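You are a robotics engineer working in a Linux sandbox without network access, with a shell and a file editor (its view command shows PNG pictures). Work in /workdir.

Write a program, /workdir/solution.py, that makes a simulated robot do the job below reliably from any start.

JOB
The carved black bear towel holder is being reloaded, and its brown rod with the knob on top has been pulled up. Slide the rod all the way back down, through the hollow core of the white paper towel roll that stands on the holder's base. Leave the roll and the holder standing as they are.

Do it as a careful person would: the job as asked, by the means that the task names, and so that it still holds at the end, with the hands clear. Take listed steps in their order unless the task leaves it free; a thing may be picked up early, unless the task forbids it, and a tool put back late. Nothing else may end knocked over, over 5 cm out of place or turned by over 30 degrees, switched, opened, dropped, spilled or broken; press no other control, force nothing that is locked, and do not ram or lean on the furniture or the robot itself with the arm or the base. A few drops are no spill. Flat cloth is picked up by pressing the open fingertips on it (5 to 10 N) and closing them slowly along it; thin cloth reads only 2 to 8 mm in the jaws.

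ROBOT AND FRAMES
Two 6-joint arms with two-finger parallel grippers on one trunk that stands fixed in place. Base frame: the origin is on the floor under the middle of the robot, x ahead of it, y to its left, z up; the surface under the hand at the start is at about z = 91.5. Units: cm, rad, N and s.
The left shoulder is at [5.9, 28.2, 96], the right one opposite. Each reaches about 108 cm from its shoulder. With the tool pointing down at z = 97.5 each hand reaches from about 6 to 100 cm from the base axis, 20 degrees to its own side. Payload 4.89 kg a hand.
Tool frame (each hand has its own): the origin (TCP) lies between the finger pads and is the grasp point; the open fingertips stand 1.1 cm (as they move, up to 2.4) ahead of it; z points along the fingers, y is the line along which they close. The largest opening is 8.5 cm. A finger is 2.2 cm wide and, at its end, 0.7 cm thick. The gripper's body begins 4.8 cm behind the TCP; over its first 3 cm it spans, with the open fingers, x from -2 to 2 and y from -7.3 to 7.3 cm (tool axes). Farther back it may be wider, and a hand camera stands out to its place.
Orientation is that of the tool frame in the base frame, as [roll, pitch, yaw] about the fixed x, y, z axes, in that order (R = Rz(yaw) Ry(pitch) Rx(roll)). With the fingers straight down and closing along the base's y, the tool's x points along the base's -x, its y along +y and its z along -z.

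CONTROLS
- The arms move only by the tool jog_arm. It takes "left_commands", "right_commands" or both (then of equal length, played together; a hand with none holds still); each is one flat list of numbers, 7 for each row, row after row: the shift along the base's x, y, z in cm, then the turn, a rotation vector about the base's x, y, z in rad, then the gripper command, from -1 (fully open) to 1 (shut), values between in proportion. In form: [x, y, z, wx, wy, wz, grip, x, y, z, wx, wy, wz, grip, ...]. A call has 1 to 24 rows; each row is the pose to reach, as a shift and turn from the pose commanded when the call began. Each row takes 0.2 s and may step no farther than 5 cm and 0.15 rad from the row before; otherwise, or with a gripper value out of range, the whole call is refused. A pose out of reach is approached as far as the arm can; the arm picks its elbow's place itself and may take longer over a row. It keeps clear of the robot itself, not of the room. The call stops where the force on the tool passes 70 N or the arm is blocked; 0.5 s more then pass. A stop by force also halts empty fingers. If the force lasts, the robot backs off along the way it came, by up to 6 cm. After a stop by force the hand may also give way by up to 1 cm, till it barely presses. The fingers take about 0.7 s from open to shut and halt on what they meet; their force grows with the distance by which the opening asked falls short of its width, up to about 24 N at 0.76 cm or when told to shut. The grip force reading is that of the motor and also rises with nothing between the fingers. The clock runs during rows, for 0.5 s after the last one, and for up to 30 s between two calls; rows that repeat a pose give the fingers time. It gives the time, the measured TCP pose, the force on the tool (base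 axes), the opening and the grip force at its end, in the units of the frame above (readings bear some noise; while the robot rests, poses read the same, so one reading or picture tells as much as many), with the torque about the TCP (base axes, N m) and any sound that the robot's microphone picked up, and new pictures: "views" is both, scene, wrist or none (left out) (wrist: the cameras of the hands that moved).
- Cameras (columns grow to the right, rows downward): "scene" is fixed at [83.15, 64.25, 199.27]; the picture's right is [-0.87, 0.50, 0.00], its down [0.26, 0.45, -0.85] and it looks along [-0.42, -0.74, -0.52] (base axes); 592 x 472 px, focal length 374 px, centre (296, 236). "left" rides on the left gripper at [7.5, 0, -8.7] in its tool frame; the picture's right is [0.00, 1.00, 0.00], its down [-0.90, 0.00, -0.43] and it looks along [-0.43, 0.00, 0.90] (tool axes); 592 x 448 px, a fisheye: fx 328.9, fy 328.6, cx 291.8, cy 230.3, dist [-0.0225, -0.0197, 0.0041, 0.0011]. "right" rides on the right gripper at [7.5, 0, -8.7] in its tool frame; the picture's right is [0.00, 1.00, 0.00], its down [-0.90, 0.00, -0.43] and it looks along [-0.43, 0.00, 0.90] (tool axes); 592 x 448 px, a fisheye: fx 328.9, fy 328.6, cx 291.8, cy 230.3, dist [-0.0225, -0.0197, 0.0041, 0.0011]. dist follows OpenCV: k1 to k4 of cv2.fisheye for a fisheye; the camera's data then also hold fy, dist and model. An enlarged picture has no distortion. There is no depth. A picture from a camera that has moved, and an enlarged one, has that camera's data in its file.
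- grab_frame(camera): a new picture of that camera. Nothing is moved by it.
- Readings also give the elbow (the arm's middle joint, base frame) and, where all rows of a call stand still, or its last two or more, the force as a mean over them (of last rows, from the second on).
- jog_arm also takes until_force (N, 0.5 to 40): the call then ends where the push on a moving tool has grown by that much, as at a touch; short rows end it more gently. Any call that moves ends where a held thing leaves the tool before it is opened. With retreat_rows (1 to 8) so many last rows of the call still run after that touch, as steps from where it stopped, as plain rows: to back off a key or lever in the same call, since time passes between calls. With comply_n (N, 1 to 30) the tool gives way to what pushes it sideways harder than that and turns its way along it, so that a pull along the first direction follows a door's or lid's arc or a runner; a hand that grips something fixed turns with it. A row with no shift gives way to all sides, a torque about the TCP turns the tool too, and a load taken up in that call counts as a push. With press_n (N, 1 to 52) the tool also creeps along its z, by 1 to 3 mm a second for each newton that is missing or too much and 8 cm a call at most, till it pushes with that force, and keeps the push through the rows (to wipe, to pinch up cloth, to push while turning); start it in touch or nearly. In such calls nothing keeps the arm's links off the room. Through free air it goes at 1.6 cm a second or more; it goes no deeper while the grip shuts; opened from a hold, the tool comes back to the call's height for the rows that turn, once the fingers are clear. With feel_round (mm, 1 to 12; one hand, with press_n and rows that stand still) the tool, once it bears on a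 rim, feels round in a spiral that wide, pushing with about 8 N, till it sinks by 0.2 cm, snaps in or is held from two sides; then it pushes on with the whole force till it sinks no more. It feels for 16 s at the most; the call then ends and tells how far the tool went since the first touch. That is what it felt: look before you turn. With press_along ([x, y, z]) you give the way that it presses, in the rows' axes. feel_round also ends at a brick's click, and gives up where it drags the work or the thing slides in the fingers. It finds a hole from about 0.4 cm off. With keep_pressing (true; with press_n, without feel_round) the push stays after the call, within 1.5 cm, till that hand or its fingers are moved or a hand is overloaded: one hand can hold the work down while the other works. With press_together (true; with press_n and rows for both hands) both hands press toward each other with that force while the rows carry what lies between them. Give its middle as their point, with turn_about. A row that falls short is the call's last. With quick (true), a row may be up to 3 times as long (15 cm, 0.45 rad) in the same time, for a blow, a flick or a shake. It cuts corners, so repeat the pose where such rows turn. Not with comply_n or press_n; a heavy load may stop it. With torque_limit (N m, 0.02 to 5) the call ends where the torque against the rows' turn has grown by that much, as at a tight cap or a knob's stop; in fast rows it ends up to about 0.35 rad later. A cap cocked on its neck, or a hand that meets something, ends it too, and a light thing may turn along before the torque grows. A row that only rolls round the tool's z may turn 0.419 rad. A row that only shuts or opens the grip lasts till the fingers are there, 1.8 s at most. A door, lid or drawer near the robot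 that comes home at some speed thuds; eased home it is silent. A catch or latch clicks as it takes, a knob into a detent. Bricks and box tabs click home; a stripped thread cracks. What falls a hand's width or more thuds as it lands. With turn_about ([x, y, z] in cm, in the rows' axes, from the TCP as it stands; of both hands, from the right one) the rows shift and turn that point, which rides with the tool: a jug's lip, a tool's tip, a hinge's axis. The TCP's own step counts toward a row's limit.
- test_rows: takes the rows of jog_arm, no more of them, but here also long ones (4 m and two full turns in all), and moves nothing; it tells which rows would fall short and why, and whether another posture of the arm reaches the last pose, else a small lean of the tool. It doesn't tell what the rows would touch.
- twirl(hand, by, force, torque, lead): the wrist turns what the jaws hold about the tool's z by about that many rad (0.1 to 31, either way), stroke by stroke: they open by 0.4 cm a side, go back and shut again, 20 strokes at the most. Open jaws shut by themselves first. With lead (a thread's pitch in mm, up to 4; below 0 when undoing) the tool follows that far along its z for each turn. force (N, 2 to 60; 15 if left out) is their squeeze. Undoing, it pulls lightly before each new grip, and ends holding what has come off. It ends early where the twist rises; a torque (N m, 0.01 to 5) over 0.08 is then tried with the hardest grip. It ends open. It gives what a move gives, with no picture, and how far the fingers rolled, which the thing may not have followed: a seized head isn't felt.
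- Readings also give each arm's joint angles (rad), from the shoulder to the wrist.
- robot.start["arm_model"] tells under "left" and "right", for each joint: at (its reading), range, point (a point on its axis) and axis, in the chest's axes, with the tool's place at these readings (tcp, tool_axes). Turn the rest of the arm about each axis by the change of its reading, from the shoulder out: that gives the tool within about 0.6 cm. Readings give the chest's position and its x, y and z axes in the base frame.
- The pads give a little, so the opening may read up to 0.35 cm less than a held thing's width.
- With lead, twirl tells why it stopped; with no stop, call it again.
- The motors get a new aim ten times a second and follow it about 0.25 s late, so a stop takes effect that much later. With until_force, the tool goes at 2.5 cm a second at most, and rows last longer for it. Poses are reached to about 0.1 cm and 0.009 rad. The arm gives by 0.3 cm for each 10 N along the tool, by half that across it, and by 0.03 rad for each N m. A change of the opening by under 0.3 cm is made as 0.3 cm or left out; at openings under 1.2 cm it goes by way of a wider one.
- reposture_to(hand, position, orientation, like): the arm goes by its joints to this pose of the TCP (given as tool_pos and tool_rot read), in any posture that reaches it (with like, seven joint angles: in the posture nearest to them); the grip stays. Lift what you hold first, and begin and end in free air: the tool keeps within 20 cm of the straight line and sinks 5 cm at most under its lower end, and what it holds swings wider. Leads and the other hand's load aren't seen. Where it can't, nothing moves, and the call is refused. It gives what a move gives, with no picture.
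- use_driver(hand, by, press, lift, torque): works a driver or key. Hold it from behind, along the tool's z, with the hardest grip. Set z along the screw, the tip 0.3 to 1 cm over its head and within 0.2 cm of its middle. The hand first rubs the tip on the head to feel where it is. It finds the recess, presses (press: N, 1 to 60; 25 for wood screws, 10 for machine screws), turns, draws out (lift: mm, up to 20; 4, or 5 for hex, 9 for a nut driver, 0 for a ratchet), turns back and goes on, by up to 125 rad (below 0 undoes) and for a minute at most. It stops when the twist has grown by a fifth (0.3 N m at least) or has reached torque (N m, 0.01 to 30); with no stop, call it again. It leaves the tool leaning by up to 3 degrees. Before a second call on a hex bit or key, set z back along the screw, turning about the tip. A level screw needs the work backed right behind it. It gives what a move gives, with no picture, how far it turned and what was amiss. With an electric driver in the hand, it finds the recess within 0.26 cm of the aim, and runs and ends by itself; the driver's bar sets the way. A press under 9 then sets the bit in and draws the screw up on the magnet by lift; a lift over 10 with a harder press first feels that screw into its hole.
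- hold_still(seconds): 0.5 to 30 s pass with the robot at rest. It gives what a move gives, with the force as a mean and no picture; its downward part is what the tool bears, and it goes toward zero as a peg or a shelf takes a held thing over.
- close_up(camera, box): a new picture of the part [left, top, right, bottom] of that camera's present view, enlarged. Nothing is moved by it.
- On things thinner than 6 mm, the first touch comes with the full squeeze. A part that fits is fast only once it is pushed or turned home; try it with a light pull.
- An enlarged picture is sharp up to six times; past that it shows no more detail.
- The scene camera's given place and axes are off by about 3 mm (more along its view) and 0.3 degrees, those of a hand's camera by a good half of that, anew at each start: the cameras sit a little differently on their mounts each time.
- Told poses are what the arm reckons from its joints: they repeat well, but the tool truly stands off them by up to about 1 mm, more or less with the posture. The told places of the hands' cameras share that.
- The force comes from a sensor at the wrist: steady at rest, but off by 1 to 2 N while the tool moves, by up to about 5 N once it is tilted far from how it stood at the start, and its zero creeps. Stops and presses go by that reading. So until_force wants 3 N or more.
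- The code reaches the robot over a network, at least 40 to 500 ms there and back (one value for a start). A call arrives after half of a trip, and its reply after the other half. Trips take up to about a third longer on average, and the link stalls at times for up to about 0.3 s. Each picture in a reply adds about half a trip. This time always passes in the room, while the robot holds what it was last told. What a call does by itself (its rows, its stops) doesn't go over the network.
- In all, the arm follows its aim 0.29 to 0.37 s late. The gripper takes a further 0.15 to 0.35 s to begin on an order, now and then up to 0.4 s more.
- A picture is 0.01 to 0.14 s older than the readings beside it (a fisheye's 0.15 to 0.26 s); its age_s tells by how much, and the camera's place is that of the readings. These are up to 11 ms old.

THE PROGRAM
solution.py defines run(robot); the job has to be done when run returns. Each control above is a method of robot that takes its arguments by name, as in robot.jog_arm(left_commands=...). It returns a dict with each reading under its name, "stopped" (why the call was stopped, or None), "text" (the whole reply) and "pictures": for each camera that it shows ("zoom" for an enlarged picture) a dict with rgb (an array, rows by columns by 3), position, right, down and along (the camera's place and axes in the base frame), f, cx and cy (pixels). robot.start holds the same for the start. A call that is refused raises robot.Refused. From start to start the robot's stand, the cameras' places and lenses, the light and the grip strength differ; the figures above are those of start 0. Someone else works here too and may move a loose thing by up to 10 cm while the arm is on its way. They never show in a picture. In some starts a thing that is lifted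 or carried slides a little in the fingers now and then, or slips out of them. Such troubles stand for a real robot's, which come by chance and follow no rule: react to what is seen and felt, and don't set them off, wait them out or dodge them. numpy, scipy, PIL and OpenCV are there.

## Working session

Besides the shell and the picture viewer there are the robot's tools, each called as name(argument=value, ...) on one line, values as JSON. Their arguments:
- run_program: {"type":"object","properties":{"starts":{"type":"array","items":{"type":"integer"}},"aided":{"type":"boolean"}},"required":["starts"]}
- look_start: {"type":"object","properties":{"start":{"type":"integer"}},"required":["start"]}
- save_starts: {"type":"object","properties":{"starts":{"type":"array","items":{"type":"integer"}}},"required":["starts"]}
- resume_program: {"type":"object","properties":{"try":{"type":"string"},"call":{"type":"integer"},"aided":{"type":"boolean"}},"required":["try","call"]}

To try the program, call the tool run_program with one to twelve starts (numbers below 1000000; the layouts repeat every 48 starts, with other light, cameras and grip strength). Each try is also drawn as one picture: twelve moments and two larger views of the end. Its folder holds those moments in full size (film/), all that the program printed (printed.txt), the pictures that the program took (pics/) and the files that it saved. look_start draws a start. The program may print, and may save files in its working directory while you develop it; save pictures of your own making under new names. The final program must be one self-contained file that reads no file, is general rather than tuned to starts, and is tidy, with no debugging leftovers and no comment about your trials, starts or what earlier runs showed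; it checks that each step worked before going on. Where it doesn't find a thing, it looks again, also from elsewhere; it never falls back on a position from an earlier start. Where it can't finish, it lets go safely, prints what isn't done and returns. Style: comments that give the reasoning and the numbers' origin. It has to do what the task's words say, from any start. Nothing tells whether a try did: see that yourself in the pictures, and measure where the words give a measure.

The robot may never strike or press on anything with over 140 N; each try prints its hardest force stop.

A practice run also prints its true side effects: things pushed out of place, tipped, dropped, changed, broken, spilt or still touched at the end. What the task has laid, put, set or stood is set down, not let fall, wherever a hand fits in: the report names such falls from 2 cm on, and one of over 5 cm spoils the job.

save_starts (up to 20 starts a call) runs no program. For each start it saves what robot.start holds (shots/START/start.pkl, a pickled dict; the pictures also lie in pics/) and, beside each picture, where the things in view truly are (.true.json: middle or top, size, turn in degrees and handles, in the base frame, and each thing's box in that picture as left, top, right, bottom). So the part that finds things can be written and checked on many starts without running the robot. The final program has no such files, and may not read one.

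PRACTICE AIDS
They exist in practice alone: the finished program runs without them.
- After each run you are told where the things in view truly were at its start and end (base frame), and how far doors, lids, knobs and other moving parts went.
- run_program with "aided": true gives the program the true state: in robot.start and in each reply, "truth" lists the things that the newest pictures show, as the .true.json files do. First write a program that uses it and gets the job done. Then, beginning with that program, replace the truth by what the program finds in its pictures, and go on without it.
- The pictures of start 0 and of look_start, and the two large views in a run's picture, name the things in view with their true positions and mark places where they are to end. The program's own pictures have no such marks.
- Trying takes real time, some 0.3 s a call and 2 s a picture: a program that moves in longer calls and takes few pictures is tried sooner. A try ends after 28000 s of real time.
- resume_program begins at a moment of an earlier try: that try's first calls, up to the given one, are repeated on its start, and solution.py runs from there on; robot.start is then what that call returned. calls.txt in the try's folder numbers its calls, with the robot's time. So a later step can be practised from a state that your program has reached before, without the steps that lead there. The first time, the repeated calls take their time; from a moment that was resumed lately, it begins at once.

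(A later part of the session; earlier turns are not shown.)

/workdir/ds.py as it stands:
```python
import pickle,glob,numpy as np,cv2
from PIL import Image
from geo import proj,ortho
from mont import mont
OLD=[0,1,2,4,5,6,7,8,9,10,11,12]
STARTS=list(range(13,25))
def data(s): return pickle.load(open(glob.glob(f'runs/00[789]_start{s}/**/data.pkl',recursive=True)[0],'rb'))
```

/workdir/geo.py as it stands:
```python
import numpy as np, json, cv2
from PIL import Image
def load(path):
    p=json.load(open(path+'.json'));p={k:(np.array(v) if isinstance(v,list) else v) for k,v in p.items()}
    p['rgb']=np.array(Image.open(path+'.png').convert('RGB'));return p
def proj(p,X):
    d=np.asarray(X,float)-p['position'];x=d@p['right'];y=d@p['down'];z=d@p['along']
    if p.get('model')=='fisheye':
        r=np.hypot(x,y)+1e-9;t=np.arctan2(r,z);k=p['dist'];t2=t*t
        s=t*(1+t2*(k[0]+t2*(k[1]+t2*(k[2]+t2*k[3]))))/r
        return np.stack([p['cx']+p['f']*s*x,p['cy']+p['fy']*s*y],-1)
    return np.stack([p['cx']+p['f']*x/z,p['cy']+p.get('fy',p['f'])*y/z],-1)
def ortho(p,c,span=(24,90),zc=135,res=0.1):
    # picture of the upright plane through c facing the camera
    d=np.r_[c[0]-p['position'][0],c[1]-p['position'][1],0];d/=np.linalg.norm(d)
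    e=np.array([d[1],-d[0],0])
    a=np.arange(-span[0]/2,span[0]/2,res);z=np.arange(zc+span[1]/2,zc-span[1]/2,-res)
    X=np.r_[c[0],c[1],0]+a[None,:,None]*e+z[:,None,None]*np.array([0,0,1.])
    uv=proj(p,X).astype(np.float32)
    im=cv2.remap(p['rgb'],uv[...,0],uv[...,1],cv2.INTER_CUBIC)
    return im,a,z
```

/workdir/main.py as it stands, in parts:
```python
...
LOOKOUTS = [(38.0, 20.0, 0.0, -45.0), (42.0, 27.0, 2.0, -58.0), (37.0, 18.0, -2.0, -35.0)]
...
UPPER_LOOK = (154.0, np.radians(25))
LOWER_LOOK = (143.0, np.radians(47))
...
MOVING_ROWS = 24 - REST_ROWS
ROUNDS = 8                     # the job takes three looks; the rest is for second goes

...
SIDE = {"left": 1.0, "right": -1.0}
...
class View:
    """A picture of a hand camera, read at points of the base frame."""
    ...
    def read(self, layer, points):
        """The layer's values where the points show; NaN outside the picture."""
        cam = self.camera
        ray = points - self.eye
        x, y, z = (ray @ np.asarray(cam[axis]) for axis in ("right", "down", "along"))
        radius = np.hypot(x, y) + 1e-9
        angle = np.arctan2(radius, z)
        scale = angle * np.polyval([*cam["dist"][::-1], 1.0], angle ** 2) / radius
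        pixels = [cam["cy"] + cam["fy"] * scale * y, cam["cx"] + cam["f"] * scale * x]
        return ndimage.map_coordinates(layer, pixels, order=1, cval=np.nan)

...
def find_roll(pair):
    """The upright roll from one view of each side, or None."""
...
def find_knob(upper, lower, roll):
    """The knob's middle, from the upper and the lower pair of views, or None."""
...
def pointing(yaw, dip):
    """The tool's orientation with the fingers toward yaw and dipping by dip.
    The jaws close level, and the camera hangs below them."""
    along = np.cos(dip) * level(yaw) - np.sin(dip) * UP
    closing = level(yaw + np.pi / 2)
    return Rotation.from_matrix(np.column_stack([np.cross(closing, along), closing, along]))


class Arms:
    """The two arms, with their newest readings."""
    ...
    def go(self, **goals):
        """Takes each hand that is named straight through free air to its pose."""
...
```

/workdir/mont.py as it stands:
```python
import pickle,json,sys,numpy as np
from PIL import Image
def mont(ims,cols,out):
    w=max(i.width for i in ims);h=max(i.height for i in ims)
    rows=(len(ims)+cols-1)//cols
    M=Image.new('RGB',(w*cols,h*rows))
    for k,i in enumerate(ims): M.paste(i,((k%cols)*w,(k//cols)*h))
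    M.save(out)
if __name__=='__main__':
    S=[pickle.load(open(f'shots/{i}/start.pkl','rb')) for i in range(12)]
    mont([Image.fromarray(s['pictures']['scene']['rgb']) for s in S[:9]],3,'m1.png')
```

run_program(starts=[0,1,3,2,8,4,5,6], aided=true)

```text
start 0: the program ran to its end; ended at 145 s after 85 calls; force stops 0; side effects: none; picture: runs/012_start0/film.png
truly, at the start (base frame, cm): towel holder rod middle [56.5, -2.8, 149.0], slid to 30.91 (shut 0.0, open 31.0); paper towel roll middle [51.7, -4.0, 107.4], turned -90.0 degrees; carved bear towel holder middle [61.2, -4.0, 120.6], turned -90.0 degrees; wooden match middle [71.4, -33.3, 97.7], turned 153.0 degrees; wooden match middle [71.4, -34.7, 97.7], turned -153.0 degrees; wooden match middle [72.5, -35.4, 97.7], turned -90.0 degrees; wooden match middle [73.6, -33.3, 97.7], turned 27.0 degrees; ice cream scoop middle [75.5, 25.5, 98.5], turned -90.0 degrees; wooden match middle [73.6, -34.7, 97.7], turned -27.0 degrees; glass baking dish middle [75.5, 25.5, 99.5], turned -90.0 degrees; match holder middle [72.5, -34.0, 95.6], turned -90.0 degrees; small matchbox middle [71.5, -44.3, 96.7], turned -90.0 degrees; dish rack middle [78.5, 30.5, 99.3], turned -90.0 degrees; large matchbox middle [70.5, -44.5, 93.9], turned -90.0 degrees; whistling kettle lid middle [85.0, -27.5, 105.0], turned -82.0 degrees; large matchbox tray middle [70.5, -44.5, 93.3], slid to 0.0 (shut 0.0, open 7.7)
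truly, at the end (base frame, cm): towel holder rod middle [55.8, -3.7, 118.1], slid to -0.0 (shut 0.0, open 31.0); paper towel roll middle [55.9, -4.1, 107.4], turned -91.0 degrees; carved bear towel holder middle [60.6, -4.5, 120.6], turned -85.0 degrees
truly, parts that move: towel holder rod slides from 0 (shut) to 310 (open) mm: 309.1 at the start, -0 to 309.1 on the way, -0 at the end; large matchbox tray slides from 0 (shut) to 77 (open) mm: 0 at the start, 0 to 0 on the way, 0 at the end; cup cabinet left door turns from 0 (shut) to 105 (open) degrees: 0 at the start, 0 to 0 on the way, 0 at the end; small matchbox tray slides from 0 (shut) to 38 (open) mm: 0 at the start, 0 to 0 on the way, 0 at the end; dish cabinet left drawer slides from 0 (shut) to 424 (open) mm: 0 at the start, 0 to 0 on the way, 0 at the end; dishwasher start button slides from 0 (shut) to 2 (open) mm: -0 at the start, -0 to -0 on the way, -0 at the end; dishwasher cancel button slides from 0 (shut) to 2 (open) mm: -0 at the start, -0 to -0 on the way, -0 at the end; dishwasher heated dry button slides from 0 (shut) to 2 (open) mm: -0 at the start, -0 to -0 on the way, -0 at the end
FAULT short
   true gap [4.8 1.2] knob z 168.0 err [-0.1 -0.3 -0.1] looks 1
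The rod is 3.8 cm off the core's middle, its end 30.4 cm over the base.
   true gap [1.4 0.4] knob z 168.0 err [-0.1 -0.3 -0.1] looks 1
The rod is 0.5 cm off the core's middle, its end 30.5 cm over the base.
Looking again: the rod met the roll's top.
   true gap [1.4 0.6] knob z 167.2 err [-0.  -0.4 -0.2] looks 1
The rod is 1.5 cm off the core's middle, its end 29.6 cm over the base.
   true gap [0.  0.5] knob z 167.2 err [ 0.  -0.4 -0.2] looks 1
The rod is 0.4 cm off the core's middle, its end 29.5 cm over the base.
   true gap [-0.1  0.4] knob z 137.1 err [ 0.1 -0.3 -0.5] looks 1
The rod is 0.5 cm off the core's middle, its end -1.0 cm over the base.
Done: the rod is all the way down in the roll's core, and the hands are clear.

start 1: the program ran to its end; ended at 131 s after 66 calls; force stops 0; side effects: none; picture: runs/012_start1/film.png
truly, at the start (base frame, cm): towel holder rod middle [61.5, 2.2, 149.0], slid to 30.91 (shut 0.0, open 31.0); paper towel roll middle [56.7, 1.0, 107.4], turned -90.0 degrees; carved bear towel holder middle [66.2, 1.0, 120.6], turned -90.0 degrees; wooden match middle [78.6, -28.3, 97.7], turned 27.0 degrees; wooden match middle [78.6, -29.7, 97.7], turned -27.0 degrees; small matchbox middle [76.5, -39.3, 96.7], turned -90.0 degrees; small matchbox tray middle [76.5, -39.3, 96.5], slid to 0.0 (shut 0.0, open 3.8); glass baking dish middle [80.5, 30.5, 99.5], turned -90.0 degrees; ice cream scoop middle [80.5, 30.5, 98.5], turned -90.0 degrees; match holder middle [77.5, -29.0, 95.6], turned -90.0 degrees; large matchbox middle [75.5, -39.5, 93.9], turned -90.0 degrees; large matchbox tray middle [75.5, -39.5, 93.3], slid to 0.0 (shut 0.0, open 7.7); iron dish middle [75.5, -39.5, 92.2], turned -90.0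 degrees; dish rack middle [83.5, 35.5, 99.3], turned -90.0 degrees; whistling kettle lid middle [90.0, -22.5, 105.0], turned -82.0 degrees
truly, at the end (base frame, cm): towel holder rod middle [61.5, 2.3, 118.1], slid to -0.0 (shut 0.0, open 31.0); paper towel roll middle [61.3, 2.7, 107.4], turned -86.0 degrees; carved bear towel holder middle [66.2, 1.1, 120.6], turned -90.0 degrees
truly, parts that move: towel holder rod slides from 0 (shut) to 310 (open) mm: 309.1 at the start, -0 to 309.1 on the way, -0 at the end; small matchbox tray slides from 0 (shut) to 38 (open) mm: 0 at the start, 0 to 0 on the way, 0 at the end; large matchbox tray slides from 0 (shut) to 77 (open) mm: 0 at the start, 0 to 0 on the way, 0 at the end; dish cabinet left drawer slides from 0 (shut) to 424 (open) mm: 0 at the start, 0 to 0 on the way, 0 at the end; dishwasher start button slides from 0 (shut) to 2 (open) mm: -0 at the start, -0 to -0 on the way, -0 at the end; dishwasher cancel button slides from 0 (shut) to 2 (open) mm: -0 at the start, -0 to -0 on the way, -0 at the end; dishwasher heated dry button slides from 0 (shut) to 2 (open) mm: -0 at the start, -0 to -0 on the way, -0 at the end; cup cabinet left door turns from 0 (shut) to 105 (open) degrees: 0 at the start, 0 to 0 on the way, 0 at the end
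FAULT plusy
   true gap [4.8 1.2] knob z 168.0 err [-0.1  0.   0. ] looks 1
The rod is 5.2 cm off the core's middle, its end 30.2 cm over the base.
   true gap [ 0.8 -1.1] knob z 168.0 err [-0.1  0.  -0.1] looks 1
The rod is 1.4 cm off the core's middle, its end 30.1 cm over the base.
   true gap [ 0.2 -0.4] knob z 168.0 err [0.1 0.2 0.1] looks 1
The rod is 0.4 cm off the core's middle, its end 30.3 cm over the base.
   true gap [ 0.2 -0.4] knob z 137.1 err [ 0.2  0.3 -0.2] looks 1
The rod is 0.4 cm off the core's middle, its end -0.9 cm over the base.
Done: the rod is all the way down in the roll's core, and the hands are clear.

start 3: the program ran to its end; ended at 100 s after 64 calls; force stops 0; side effects: none; picture: runs/012_start3/film.png
truly, at the start (base frame, cm): towel holder rod middle [51.5, 2.2, 149.0], slid to 30.91 (shut 0.0, open 31.0); paper towel roll middle [46.7, 1.0, 107.4], turned -90.0 degrees; wooden match middle [66.4, -28.3, 97.7], turned 153.0 degrees; carved bear towel holder middle [56.2, 1.0, 120.6], turned -90.0 degrees; wooden match middle [66.4, -29.7, 97.7], turned -153.0 degrees; wooden match middle [67.5, -27.6, 97.7], turned 90.0 degrees; wooden match middle [67.5, -30.4, 97.7], turned -90.0 degrees; wooden match middle [68.6, -28.3, 97.7], turned 27.0 degrees; wooden match middle [68.6, -29.7, 97.7], turned -27.0 degrees; glass baking dish middle [70.5, 30.5, 99.5], turned -90.0 degrees; ice cream scoop middle [70.5, 30.5, 98.5], turned -90.0 degrees; small matchbox middle [66.5, -39.3, 96.7], turned -90.0 degrees; small matchbox tray middle [66.5, -39.3, 96.5], slid to 0.0 (shut 0.0, open 3.8); match holder middle [67.5, -29.0, 95.6], turned -90.0 degrees; large matchbox middle [65.5, -39.5, 93.9], turned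 -90.0 degrees; large matchbox tray middle [65.5, -39.5, 93.3], slid to 0.0 (shut 0.0, open 7.7)
truly, at the end (base frame, cm): towel holder rod middle [51.3, 2.0, 118.1], slid to -0.0 (shut 0.0, open 31.0); paper towel roll middle [51.2, 1.3, 107.4], turned -92.0 degrees; carved bear towel holder middle [56.1, 0.9, 120.6], turned -89.0 degrees
truly, parts that move: towel holder rod slides from 0 (shut) to 310 (open) mm: 309.1 at the start, -0 to 309.1 on the way, -0 at the end; small matchbox tray slides from 0 (shut) to 38 (open) mm: 0 at the start, 0 to 0 on the way, 0 at the end; large matchbox tray slides from 0 (shut) to 77 (open) mm: 0 at the start, 0 to 0 on the way, 0 at the end; cup cabinet left door turns from 0 (shut) to 105 (open) degrees: 0 at the start, 0 to 0 on the way, 0 at the end; dishwasher start button slides from 0 (shut) to 2 (open) mm: -0 at the start, -0 to -0 on the way, -0 at the end; dishwasher cancel button slides from 0 (shut) to 2 (open) mm: -0 at the start, -0 to -0 on the way, -0 at the end; dishwasher heated dry button slides from 0 (shut) to 2 (open) mm: -0 at the start, -0 to -0 on the way, -0 at the end; dreamcatcher turns from -60 (shut) to 60 (open) degrees: 0 at the start, 0 to 0 on the way, 0 at the end
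FAULT minusy
   true gap [4.8 1.2] knob z 168.0 err [-0.2 -0.3 -0.1] looks 1
The rod is 4.7 cm off the core's middle, its end 30.1 cm over the base.
   true gap [0.8 1.6] knob z 168.0 err [-0.2 -0.3 -0.1] looks 1
The rod is 1.7 cm off the core's middle, its end 30.1 cm over the base.
   true gap [0.2 0.7] knob z 168.0 err [-0.2 -0.3 -0.1] looks 1
The rod is 0.7 cm off the core's middle, its end 30.2 cm over the base.
   true gap [0.1 0.7] knob z 137.1 err [-0.1 -0.3 -0.3] looks 1
The rod is 0.8 cm off the core's middle, its end -1.1 cm over the base.
Done: the rod is all the way down in the roll's core, and the hands are clear.

start 2: the program ran to its end; ended at 107 s after 63 calls; force stops 0; side effects: none; picture: runs/012_start2/film.png
truly, at the start (base frame, cm): towel holder rod middle [61.5, -2.8, 149.0], slid to 30.91 (shut 0.0, open 31.0); paper towel roll middle [56.7, -4.0, 107.4], turned -90.0 degrees; carved bear towel holder middle [66.2, -4.0, 120.6], turned -90.0 degrees; wooden match middle [78.6, -33.3, 97.7], turned 27.0 degrees; wooden match middle [78.6, -34.7, 97.7], turned -27.0 degrees; ice cream scoop middle [80.5, 25.5, 98.5], turned -90.0 degrees; glass baking dish middle [80.5, 25.5, 99.5], turned -90.0 degrees; match holder middle [77.5, -34.0, 95.6], turned -90.0 degrees; small matchbox middle [76.5, -44.3, 96.7], turned -90.0 degrees; large matchbox middle [75.5, -44.5, 93.9], turned -90.0 degrees; large matchbox tray middle [75.5, -44.5, 93.3], slid to 0.0 (shut 0.0, open 7.7); dish rack middle [83.5, 30.5, 99.3], turned -90.0 degrees; iron dish middle [75.5, -44.5, 92.2], turned -90.0 degrees; whistling kettle lid middle [90.0, -27.5, 105.0], turned -82.0 degrees; utensil cup middle [85.0, 46.0, 101.7], turned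 -90.0 degrees; whistling kettle middle [89.8, -26.2, 102.3], turned -82.0 degrees
truly, at the end (base frame, cm): towel holder rod middle [61.5, -2.7, 118.1], slid to -0.0 (shut 0.0, open 31.0); paper towel roll middle [60.9, -2.6, 107.4], turned -94.0 degrees; carved bear towel holder middle [66.2, -3.9, 120.6], turned -91.0 degrees
truly, parts that move: towel holder rod slides from 0 (shut) to 310 (open) mm: 309.1 at the start, -0 to 309.1 on the way, -0 at the end; large matchbox tray slides from 0 (shut) to 77 (open) mm: 0 at the start, 0 to 0 on the way, 0 at the end; cup cabinet left door turns from 0 (shut) to 105 (open) degrees: 0 at the start, 0 to 0 on the way, 0 at the end; small matchbox tray slides from 0 (shut) to 38 (open) mm: 0 at the start, 0 to 0 on the way, 0 at the end; dishwasher start button slides from 0 (shut) to 2 (open) mm: -0 at the start, -0 to -0 on the way, -0 at the end; dishwasher cancel button slides from 0 (shut) to 2 (open) mm: -0 at the start, -0 to -0 on the way, -0 at the end; dishwasher heated dry button slides from 0 (shut) to 2 (open) mm: -0 at the start, -0 to -0 on the way, -0 at the end; dishwasher rinse button slides from 0 (shut) to 2 (open) mm: -0 at the start, -0 to -0 on the way, -0 at the end
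FAULT look2
   true gap [4.8 1.2] knob z 168.0 err [-0.   0.2 -0.1] looks 2
The rod is 4.9 cm off the core's middle, its end 30.0 cm over the base.
   true gap [ 0.6 -0.1] knob z 168.0 err [ 0.   0.3 -0.1] looks 2
The rod is 0.6 cm off the core's middle, its end 30.0 cm over the base.
   true gap [ 0.6 -0.1] knob z 137.1 err [ 0.   0.2 -0.2] looks 2
The rod is 0.6 cm off the core's middle, its end -1.1 cm over the base.
Done: the rod is all the way down in the roll's core, and the hands are clear.

start 8: the program ran to its end; ended at 126 s after 82 calls; force stops 0; side effects: none; picture: runs/012_start8/film.png
truly, at the start (base frame, cm): towel holder rod middle [51.5, 2.2, 149.0], slid to 30.91 (shut 0.0, open 31.0); paper towel roll middle [46.7, 1.0, 107.4], turned -90.0 degrees; wooden match middle [66.4, -28.3, 97.7], turned 153.0 degrees; carved bear towel holder middle [56.2, 1.0, 120.6], turned -90.0 degrees; wooden match middle [66.4, -29.7, 97.7], turned -153.0 degrees; wooden match middle [67.5, -27.6, 97.7], turned 90.0 degrees; wooden match middle [67.5, -30.4, 97.7], turned -90.0 degrees; wooden match middle [68.6, -28.3, 97.7], turned 27.0 degrees; wooden match middle [68.6, -29.7, 97.7], turned -27.0 degrees; glass baking dish middle [70.5, 30.5, 99.5], turned -90.0 degrees; ice cream scoop middle [70.5, 30.5, 98.5], turned -90.0 degrees; small matchbox middle [66.5, -39.3, 96.7], turned -90.0 degrees; small matchbox tray middle [66.5, -39.3, 96.5], slid to 0.0 (shut 0.0, open 3.8); match holder middle [67.5, -29.0, 95.6], turned -90.0 degrees; large matchbox middle [65.5, -39.5, 93.9], turned -90.0 degrees; large matchbox tray middle [65.5, -39.5, 93.3], slid to 0.0 (shut 0.0, open 7.7)
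truly, at the end (base frame, cm): towel holder rod middle [51.5, 2.3, 118.1], slid to -0.0 (shut 0.0, open 31.0); paper towel roll middle [51.1, 2.2, 107.4], turned -94.0 degrees; carved bear towel holder middle [56.2, 1.1, 120.6], turned -90.0 degrees
truly, parts that move: towel holder rod slides from 0 (shut) to 310 (open) mm: 309.1 at the start, -0 to 309.1 on the way, -0 at the end; small matchbox tray slides from 0 (shut) to 38 (open) mm: 0 at the start, 0 to 0 on the way, 0 at the end; large matchbox tray slides from 0 (shut) to 77 (open) mm: 0 at the start, 0 to 0 on the way, 0 at the end; cup cabinet left door turns from 0 (shut) to 105 (open) degrees: 0 at the start, 0 to 0 on the way, 0 at the end; dish cabinet left drawer slides from 0 (shut) to 424 (open) mm: 0 at the start, 0 to 0 on the way, 0 at the end; dishwasher start button slides from 0 (shut) to 2 (open) mm: -0 at the start, -0 to -0 on the way, -0 at the end; dishwasher cancel button slides from 0 (shut) to 2 (open) mm: -0 at the start, -0 to -0 on the way, -0 at the end; dishwasher heated dry button slides from 0 (shut) to 2 (open) mm: -0 at the start, -0 to -0 on the way, -0 at the end
FAULT look3
   true gap [4.8 1.2] knob z 168.0 err [0.2 0.  0.1] looks 3
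The rod is 4.9 cm off the core's middle, its end 30.4 cm over the base.
   true gap [0.4 0.2] knob z 168.0 err [0.2 0.  0.1] looks 3
The rod is 0.4 cm off the core's middle, its end 30.4 cm over the base.
   true gap [0.4 0.1] knob z 137.1 err [ 0.3  0.1 -0.2] looks 3
The rod is 0.5 cm off the core's middle, its end -0.9 cm over the base.
Done: the rod is all the way down in the roll's core, and the hands are clear.

start 4: the program ran to its end; ended at 201 s after 129 calls; force stops 0; side effects: none; picture: runs/012_start4/film.png
truly, at the start (base frame, cm): towel holder rod middle [56.5, 2.2, 149.0], slid to 30.91 (shut 0.0, open 31.0); paper towel roll middle [51.7, 1.0, 107.4], turned -90.0 degrees; carved bear towel holder middle [61.2, 1.0, 120.6], turned -90.0 degrees; wooden match middle [72.5, -27.6, 97.7], turned 90.0 degrees; wooden match middle [72.5, -30.4, 97.7], turned -90.0 degrees; wooden match middle [73.6, -28.3, 97.7], turned 27.0 degrees; wooden match middle [73.6, -29.7, 97.7], turned -27.0 degrees; glass baking dish middle [75.5, 30.5, 99.5], turned -90.0 degrees; ice cream scoop middle [75.5, 30.5, 98.5], turned -90.0 degrees; small matchbox middle [71.5, -39.3, 96.7], turned -90.0 degrees; small matchbox tray middle [71.5, -39.3, 96.5], slid to 0.0 (shut 0.0, open 3.8); match holder middle [72.5, -29.0, 95.6], turned -90.0 degrees; large matchbox middle [70.5, -39.5, 93.9], turned -90.0 degrees; large matchbox tray middle [70.5, -39.5, 93.3], slid to 0.0 (shut 0.0, open 7.7); iron dish middle [70.5, -39.5, 92.2], turned -90.0 degrees; dish rack middle [78.5, 35.5, 99.3], turned -90.0 degrees
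truly, at the end (base frame, cm): towel holder rod middle [55.9, 1.1, 118.1], slid to -0.0 (shut 0.0, open 31.0); paper towel roll middle [55.4, 0.8, 107.4], turned -89.0 degrees; carved bear towel holder middle [60.6, 0.3, 120.6], turned -85.0 degrees
truly, parts that move: towel holder rod slides from 0 (shut) to 310 (open) mm: 309.1 at the start, -0 to 309.1 on the way, -0 at the end; small matchbox tray slides from 0 (shut) to 38 (open) mm: 0 at the start, 0 to 0 on the way, 0 at the end; large matchbox tray slides from 0 (shut) to 77 (open) mm: 0 at the start, 0 to 0 on the way, 0 at the end; cup cabinet left door turns from 0 (shut) to 105 (open) degrees: 0 at the start, 0 to 0 on the way, 0 at the end; dish cabinet left drawer slides from 0 (shut) to 424 (open) mm: 0 at the start, 0 to 0 on the way, 0 at the end; dishwasher start button slides from 0 (shut) to 2 (open) mm: -0 at the start, -0 to -0 on the way, -0 at the end; dishwasher cancel button slides from 0 (shut) to 2 (open) mm: -0 at the start, -0 to -0 on the way, -0 at the end; dreamcatcher turns from -60 (shut) to 60 (open) degrees: 0 at the start, 0 to 0 on the way, 0 at the end
FAULT slip
   true gap [4.8 1.2] knob z 168.0 err [-0.3 -0.2  0.1] looks 1
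The rod is 4.8 cm off the core's middle, its end 30.0 cm over the base.
   true gap [0.5 0.3] knob z 168.0 err [-0.2 -0.2  0. ] looks 1
The rod is 0.5 cm off the core's middle, its end 29.9 cm over the base.
Looking again: let go on purpose.
   true gap [0.5 0.3] knob z 157.9 err [-0.2 -0.3  0. ] looks 1
The rod is 0.5 cm off the core's middle, its end 19.8 cm over the base.
Looking again: let go on purpose.
   true gap [0.4 0.3] knob z 151.1 err [-0.2 -0.2  0.1] looks 1
The rod is 0.6 cm off the core's middle, its end 13.1 cm over the base.
Looking again: let go on purpose.
   true gap [0.5 0.3] knob z 145.0 err [-0.2 -0.2 -0.1] looks 1
The rod is 0.6 cm off the core's middle, its end 6.8 cm over the base.
Looking again: let go on purpose.
   true gap [0.4 0.2] knob z 143.2 err [-0.2 -0.2  0. ] looks 1
The rod is 0.6 cm off the core's middle, its end 5.1 cm over the base.
Looking again: let go on purpose.
   true gap [0.4 0.3] knob z 140.0 err [-0.1 -0.1 -0. ] looks 1
The rod is 0.6 cm off the core's middle, its end 1.9 cm over the base.
   true gap [0.5 0.3] knob z 137.1 err [-0.1 -0.1 -0.1] looks 1
The rod is 0.7 cm off the core's middle, its end -1.1 cm over the base.
Done: the rod is all the way down in the roll's core, and the hands are clear.

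start 5: the program ran to its end; ended at 127 s after 77 calls; force stops 0; side effects: none; picture: runs/012_start5/film.png
truly, at the start (base frame, cm): towel holder rod middle [56.5, -2.8, 149.0], slid to 30.91 (shut 0.0, open 31.0); paper towel roll middle [51.7, -4.0, 107.4], turned -90.0 degrees; carved bear towel holder middle [61.2, -4.0, 120.6], turned -90.0 degrees; wooden match middle [71.4, -33.3, 97.7], turned 153.0 degrees; wooden match middle [71.4, -34.7, 97.7], turned -153.0 degrees; wooden match middle [72.5, -32.6, 97.7], turned 90.0 degrees; wooden match middle [72.5, -35.4, 97.7], turned -90.0 degrees; wooden match middle [73.6, -33.3, 97.7], turned 27.0 degrees; ice cream scoop middle [75.5, 25.5, 98.5], turned -90.0 degrees; wooden match middle [73.6, -34.7, 97.7], turned -27.0 degrees; glass baking dish middle [75.5, 25.5, 99.5], turned -90.0 degrees; match holder middle [72.5, -34.0, 95.6], turned -90.0 degrees; small matchbox middle [71.5, -44.3, 96.7], turned -90.0 degrees; dish rack middle [78.5, 30.5, 99.3], turned -90.0 degrees; large matchbox middle [70.5, -44.5, 93.9], turned -90.0 degrees; whistling kettle lid middle [85.0, -27.5, 105.0], turned -82.0 degrees
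truly, at the end (base frame, cm): towel holder rod middle [56.3, -3.0, 118.1], slid to -0.0 (shut 0.0, open 31.0); paper towel roll middle [55.9, -3.2, 107.4], turned -93.0 degrees; carved bear towel holder middle [61.0, -4.1, 120.6], turned -89.0 degrees
truly, parts that move: towel holder rod slides from 0 (shut) to 310 (open) mm: 309.1 at the start, -0 to 309.1 on the way, -0 at the end; cup cabinet left door turns from 0 (shut) to 105 (open) degrees: 0 at the start, 0 to 0 on the way, 0 at the end; dreamcatcher turns from -60 (shut) to 60 (open) degrees: 0 at the start, 0 to 0 on the way, 0 at the end; small matchbox tray slides from 0 (shut) to 38 (open) mm: 0 at the start, 0 to 0 on the way, 0 at the end; large matchbox tray slides from 0 (shut) to 77 (open) mm: 0 at the start, 0 to 0 on the way, 0 at the end; dishwasher start button slides from 0 (shut) to 2 (open) mm: -0 at the start, -0 to -0 on the way, -0 at the end; dishwasher cancel button slides from 0 (shut) to 2 (open) mm: -0 at the start, -0 to -0 on the way, -0 at the end; dishwasher heated dry button slides from 0 (shut) to 2 (open) mm: -0 at the start, -0 to -0 on the way, -0 at the end
FAULT low
   true gap [4.8 1.2] knob z 168.0 err [-0.  -0.1 -0. ] looks 1
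   true gap [4.7 1.2] knob z 165.8 err [ 0.  -0.1 -0.1] looks 1
The rod is 4.9 cm off the core's middle, its end 28.2 cm over the base.
   true gap [4.8 1.3] knob z 167.1 err [ 0.  -0.2 -0.1] looks 1
The rod is 4.9 cm off the core's middle, its end 29.5 cm over the base.
   true gap [0.4 0.2] knob z 167.1 err [ 0.  -0.2 -0. ] looks 1
The rod is 0.4 cm off the core's middle, its end 29.7 cm over the base.
   true gap [0.4 0.2] knob z 137.1 err [ 0.2 -0.1 -0.6] looks 1
The rod is 0.6 cm off the core's middle, its end -1.0 cm over the base.
Done: the rod is all the way down in the roll's core, and the hands are clear.

start 6: the program ran to its end; ended at 192 s after 102 calls; force stops 0; side effects: none; picture: runs/012_start6/film.png
truly, at the start (base frame, cm): towel holder rod middle [61.5, 2.2, 149.0], slid to 30.91 (shut 0.0, open 31.0); paper towel roll middle [56.7, 1.0, 107.4], turned -90.0 degrees; carved bear towel holder middle [66.2, 1.0, 120.6], turned -90.0 degrees; wooden match middle [78.6, -28.3, 97.7], turned 27.0 degrees; wooden match middle [78.6, -29.7, 97.7], turned -27.0 degrees; small matchbox middle [76.5, -39.3, 96.7], turned -90.0 degrees; small matchbox tray middle [76.5, -39.3, 96.5], slid to 0.0 (shut 0.0, open 3.8); glass baking dish middle [80.5, 30.5, 99.5], turned -90.0 degrees; ice cream scoop middle [80.5, 30.5, 98.5], turned -90.0 degrees; match holder middle [77.5, -29.0, 95.6], turned -90.0 degrees; large matchbox middle [75.5, -39.5, 93.9], turned -90.0 degrees; large matchbox tray middle [75.5, -39.5, 93.3], slid to 0.0 (shut 0.0, open 7.7); iron dish middle [75.5, -39.5, 92.2], turned -90.0 degrees; dish rack middle [83.5, 35.5, 99.3], turned -90.0 degrees; whistling kettle lid middle [90.0, -22.5, 105.0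], turned -82.0 degrees
truly, at the end (base frame, cm): towel holder rod middle [61.5, 2.2, 118.1], slid to -0.0 (shut 0.0, open 31.0); paper towel roll middle [60.9, 2.1, 107.4], turned -93.0 degrees; carved bear towel holder middle [66.2, 1.0, 120.6], turned -90.0 degrees
truly, parts that move: towel holder rod slides from 0 (shut) to 310 (open) mm: 309.1 at the start, -0 to 309.1 on the way, -0 at the end; small matchbox tray slides from 0 (shut) to 38 (open) mm: 0 at the start, 0 to 0 on the way, 0 at the end; large matchbox tray slides from 0 (shut) to 77 (open) mm: 0 at the start, 0 to 0 on the way, 0 at the end; dish cabinet left drawer slides from 0 (shut) to 424 (open) mm: 0 at the start, 0 to 0 on the way, 0 at the end; dishwasher start button slides from 0 (shut) to 2 (open) mm: -0 at the start, -0 to -0 on the way, -0 at the end; dishwasher cancel button slides from 0 (shut) to 2 (open) mm: -0 at the start, -0 to -0 on the way, -0 at the end; dishwasher heated dry button slides from 0 (shut) to 2 (open) mm: -0 at the start, -0 to -0 on the way, -0 at the end; cup cabinet left door turns from 0 (shut) to 105 (open) degrees: 0 at the start, 0 to 0 on the way, 0 at the end
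FAULT moved
   true gap [4.8 1.2] knob z 168.0 err [-0.1 -0.1 -0.4] looks 1
The rod is 4.9 cm off the core's middle, its end 29.8 cm over the base.
Looking again: fake move.
   true gap [4.8 1.2] knob z 168.0 err [-0.1 -0.1 -0.4] looks 1
The rod is 4.9 cm off the core's middle, its end 29.8 cm over the base.
Looking again: fake move.
   true gap [4.8 1.2] knob z 168.0 err [-0.2 -0.  -0.4] looks 1
The rod is 4.9 cm off the core's middle, its end 29.8 cm over the base.
   true gap [0.6 0.1] knob z 168.0 err [-0.1 -0.  -0.4] looks 1
The rod is 0.6 cm off the core's middle, its end 29.8 cm over the base.
Looking again: fake move.
   true gap [0.6 0.1] knob z 168.0 err [-0.1 -0.1 -0.4] looks 1
The rod is 0.5 cm off the core's middle, its end 29.8 cm over the base.
Looking again: fake move.
   true gap [0.6 0.1] knob z 168.0 err [-0.1 -0.1 -0.4] looks 1
The rod is 0.6 cm off the core's middle, its end 29.8 cm over the base.
Looking again: fake move.
   true gap [0.6 0.1] knob z 168.0 err [-0.1 -0.  -0.4] looks 1
The rod is 0.6 cm off the core's middle, its end 29.8 cm over the base.
   true gap [0.6 0.1] knob z 137.1 err [ 0.  -0.1 -0.5] looks 1
The rod is 0.8 cm off the core's middle, its end -1.2 cm over the base.
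Done: the rod is all the way down in the roll's core, and the hands are clear.
```

```bash
cd /workdir && cat > evalp.py <<'E'
from ds import *
import main as S,time,sys
from multiprocessing import Pool
np.set_printoptions(precision=2,suppress=True,linewidth=190,sign=' ',floatmode='fixed')
def one(job):
    s,tags=job
    D=data(s)
    V=lambda tag:[S.View(D[tag][0][c]) for c in ('left','right')]
    pairs=[V(x) for x in tags];T=D[tags[-1]][1]
    roll=S.find_roll(pairs[-1]);tr=np.array(T['paper towel roll']['centre']);k=np.array(T['towel holder rod']['handles'][0])
    knob=None if roll is None else S.find_knob(pairs[0],pairs[-1],roll)
    if knob is None: print('FAIL',s,tags,roll);return None
    return np.r_[roll.xy-tr[:2],roll.foot-93.7,knob-k,(knob[:2]-roll.xy)-(k-tr)[:2]]
if __name__=='__main__':
    sets={'0':(STARTS,['high0','low0']),'1':(STARTS,['high1','low1']),'2':(STARTS,['high2','low2']),'B':(STARTS,['highB','lowB']),'o0':(OLD,['high0','low0']),'o1':(OLD,['high0','low1']),'o2':(OLD,['low2'])}
    with Pool(2) as P:
        for name,(ss,tags) in sets.items():
            A=np.array([v for v in P.map(one,[(s,tags) for s in ss]) if v is not None]);print(name,len(A),'mean',A.mean(0),'sd',A.std(0))
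E
python3 evalp.py
python3 - <<'E'
s=open('/workdir/main.py').read()
s=s.replace('''        pixels = [cam["cy"] + cam["fy"] * scale * y, cam["cx"] + cam["f"] * scale * x]
''','''        # The centre is given from the picture's edge, half a pixel before index 0.
        pixels = [cam["cy"] - 0.5 + cam["fy"] * scale * y, cam["cx"] - 0.5 + cam["f"] * scale * x]
''')
s=s.replace("ROUNDS = 8                     #","ROUNDS = 10                    #")
open('/workdir/main.py','w').write(s)
E
echo; python3 evalp.py
```

```text
0 12 mean [ 0.02 -0.22 -0.21 -0.04 -0.20 -0.21 -0.06  0.02] sd [ 0.11  0.12  0.14  0.12  0.10  0.11  0.09  0.08]
1 12 mean [ 0.02 -0.22 -0.19 -0.05 -0.20 -0.21 -0.06  0.02] sd [ 0.10  0.11  0.13  0.14  0.10  0.10  0.11  0.06]
2 12 mean [ 0.03 -0.20 -0.17  0.09 -0.11 -0.30  0.06  0.09] sd [ 0.11  0.13  0.14  0.06  0.10  0.17  0.08  0.06]
B 12 mean [ 0.03 -0.35 -0.26 -0.02 -0.14 -0.21 -0.05  0.21] sd [ 0.11  0.17  0.13  0.14  0.15  0.12  0.11  0.10]
o0 12 mean [ 0.02 -0.21 -0.24 -0.02 -0.01 -0.14 -0.04  0.20] sd [ 0.15  0.35  0.16  0.12  0.28  0.11  0.07  0.18]
o1 12 mean [-0.04 -0.14 -0.22 -0.01 -0.03 -0.14  0.03  0.10] sd [ 0.14  0.27  0.14  0.12  0.29  0.11  0.06  0.10]
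o2 12 mean [-0.03 -0.23 -0.09 -0.03 -0.10 -0.27  0.01  0.13] sd [ 0.14  0.30  0.20  0.12  0.28  0.09  0.05  0.07]

0 12 mean [ 0.03 -0.09 -0.11 -0.03 -0.12 -0.13 -0.06 -0.03] sd [ 0.10  0.13  0.14  0.13  0.09  0.11  0.09  0.09]
1 12 mean [ 0.02 -0.09 -0.09 -0.04 -0.11 -0.13 -0.05 -0.02] sd [ 0.10  0.12  0.12  0.12  0.10  0.10  0.10  0.07]
2 12 mean [ 0.03 -0.08 -0.10  0.08 -0.02 -0.23  0.05  0.06] sd [ 0.11  0.12  0.14  0.05  0.10  0.17  0.09  0.07]
B 12 mean [ 0.03 -0.15 -0.13 -0.02 -0.02 -0.14 -0.05  0.14] sd [ 0.11  0.17  0.14  0.14  0.15  0.11  0.12  0.08]
o0 12 mean [ 0.03 -0.00 -0.12  0.00  0.12 -0.06 -0.03  0.12] sd [ 0.15  0.34  0.14  0.12  0.28  0.12  0.07  0.17]
o1 12 mean [-0.05  0.03 -0.10 -0.01  0.12 -0.07  0.04  0.08] sd [ 0.14  0.28  0.13  0.12  0.28  0.11  0.06  0.10]
o2 12 mean [-0.03 -0.05 -0.01 -0.02  0.05 -0.20  0.01  0.10] sd [ 0.14  0.29  0.18  0.11  0.28  0.09  0.07  0.05]
```

```bash
cd /workdir && cp main.py solution.py && cat >> solution.py <<'E'

_run=run
def run(robot):
    global LOOKOUTS,find_roll
    arms=Arms(robot);T={}
    def look(hand):
        o=robot.grab_frame(camera=hand);T.update({t['name']:t for t in o['truth']});return View(o['pictures'][hand])
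    arms.look=look
    for d in [(0,0),(0,8),(0,-8),(0,0),(6,-6),(6,6),(0,0),(-7,0),(0,0)]:
        out=[]
        for x,y,lift,yaw in LOOKOUTS:
            V=[]
            try:
                for h,dip in (UPPER_LOOK,LOWER_LOOK):
                    arms.go(**{hand:(np.array([x+d[0],s*y+d[1],h+lift]),pointing(s*np.radians(yaw),dip)) for hand,s in SIDE.items()})
                    V.append([look(hand) for hand in SIDE] if any(d) else None)
            except Trouble as e: out.append(str(e));break
            if not any(d): break
            roll=find_roll(V[1]);knob=None if roll is None else find_knob(*V,roll)
            out.append('no roll' if roll is None else 'no knob' if knob is None else ((roll.xy-T['paper towel roll']['centre'][:2]).round(1).tolist(),(knob-T['towel holder rod']['handles'][0]).round(1).tolist()))
            if knob is not None: break
        if out: print(d,out)
    find_roll=lambda pair:None
    robot.start.update(arms.readings)
    _run(robot)
E
```

```text
(no output)
```

run_program(starts=[2,4], aided=true)

```text
start 2: the program ran to its end; ended at 66 s after 51 calls; force stops 0; side effects: none; picture: runs/013_start2/film.png
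truly, at the start (base frame, cm): towel holder rod middle [61.5, -2.8, 149.0], slid to 30.91 (shut 0.0, open 31.0); paper towel roll middle [56.7, -4.0, 107.4], turned -90.0 degrees; carved bear towel holder middle [66.2, -4.0, 120.6], turned -90.0 degrees; wooden match middle [78.6, -33.3, 97.7], turned 27.0 degrees; wooden match middle [78.6, -34.7, 97.7], turned -27.0 degrees; ice cream scoop middle [80.5, 25.5, 98.5], turned -90.0 degrees; glass baking dish middle [80.5, 25.5, 99.5], turned -90.0 degrees; match holder middle [77.5, -34.0, 95.6], turned -90.0 degrees; small matchbox middle [76.5, -44.3, 96.7], turned -90.0 degrees; large matchbox middle [75.5, -44.5, 93.9], turned -90.0 degrees; large matchbox tray middle [75.5, -44.5, 93.3], slid to 0.0 (shut 0.0, open 7.7); dish rack middle [83.5, 30.5, 99.3], turned -90.0 degrees; iron dish middle [75.5, -44.5, 92.2], turned -90.0 degrees; whistling kettle lid middle [90.0, -27.5, 105.0], turned -82.0 degrees; utensil cup middle [85.0, 46.0, 101.7], turned -90.0 degrees; whistling kettle middle [89.8, -26.2, 102.3], turned -82.0 degrees
truly, at the end (base frame, cm): towel holder rod middle [61.5, -2.8, 149.0], slid to 30.91 (shut 0.0, open 31.0); paper towel roll middle [56.7, -4.0, 107.4], turned -90.0 degrees; carved bear towel holder middle [66.2, -4.0, 120.6], turned -90.0 degrees
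truly, parts that move: towel holder rod slides from 0 (shut) to 310 (open) mm: 309.1 at the start, 309.1 to 309.1 on the way, 309.1 at the end; large matchbox tray slides from 0 (shut) to 77 (open) mm: 0 at the start, 0 to 0 on the way, 0 at the end; cup cabinet left door turns from 0 (shut) to 105 (open) degrees: 0 at the start, 0 to 0 on the way, 0 at the end
(0, 8) [([0.1, 0.2], [-0.0, 0.2, -0.1])]
(0, -8) [([0.1, 0.2], [0.1, 0.3, -0.1])]
(6, -6) [([0.1, 0.2], [-0.0, 0.2, -0.1])]
(6, 6) [([0.1, 0.1], [0.1, 0.3, -0.0])]
(-7, 0) ["the left hand didn't get to [ 31.  20. 154.]"]
Not done: the rod isn't known to be all the way down in the roll's core; no look-out shows an upright roll.

start 4: the program ran to its end; ended at 53 s after 51 calls; force stops 0; side effects: none; picture: runs/013_start4/film.png
truly, at the start (base frame, cm): towel holder rod middle [56.5, 2.2, 149.0], slid to 30.91 (shut 0.0, open 31.0); paper towel roll middle [51.7, 1.0, 107.4], turned -90.0 degrees; carved bear towel holder middle [61.2, 1.0, 120.6], turned -90.0 degrees; wooden match middle [72.5, -27.6, 97.7], turned 90.0 degrees; wooden match middle [72.5, -30.4, 97.7], turned -90.0 degrees; wooden match middle [73.6, -28.3, 97.7], turned 27.0 degrees; wooden match middle [73.6, -29.7, 97.7], turned -27.0 degrees; glass baking dish middle [75.5, 30.5, 99.5], turned -90.0 degrees; ice cream scoop middle [75.5, 30.5, 98.5], turned -90.0 degrees; small matchbox middle [71.5, -39.3, 96.7], turned -90.0 degrees; small matchbox tray middle [71.5, -39.3, 96.5], slid to 0.0 (shut 0.0, open 3.8); match holder middle [72.5, -29.0, 95.6], turned -90.0 degrees; large matchbox middle [70.5, -39.5, 93.9], turned -90.0 degrees; large matchbox tray middle [70.5, -39.5, 93.3], slid to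 0.0 (shut 0.0, open 7.7); iron dish middle [70.5, -39.5, 92.2], turned -90.0 degrees; dish rack middle [78.5, 35.5, 99.3], turned -90.0 degrees
truly, at the end (base frame, cm): towel holder rod middle [56.5, 2.2, 149.0], slid to 30.91 (shut 0.0, open 31.0); paper towel roll middle [51.7, 1.0, 107.4], turned -90.0 degrees; carved bear towel holder middle [61.2, 1.0, 120.6], turned -90.0 degrees
truly, parts that move: towel holder rod slides from 0 (shut) to 310 (open) mm: 309.1 at the start, 309.1 to 309.1 on the way, 309.1 at the end; small matchbox tray slides from 0 (shut) to 38 (open) mm: 0 at the start, 0 to 0 on the way, 0 at the end; large matchbox tray slides from 0 (shut) to 77 (open) mm: 0 at the start, 0 to 0 on the way, 0 at the end; cup cabinet left door turns from 0 (shut) to 105 (open) degrees: 0 at the start, 0 to 0 on the way, 0 at the end
(0, 8) [([-0.2, -0.1], [-0.2, -0.0, 0.1])]
(0, -8) [([-0.1, -0.1], [-0.2, 0.0, 0.2])]
(6, -6) [([-0.1, -0.2], [-0.2, -0.2, 0.2])]
(6, 6) [([-0.2, -0.2], [-0.2, -0.0, 0.2])]
(-7, 0) ["the left hand didn't get to [ 31.  20. 154.]"]
Not done: the rod isn't known to be all the way down in the roll's core; no look-out shows an upright roll.
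```

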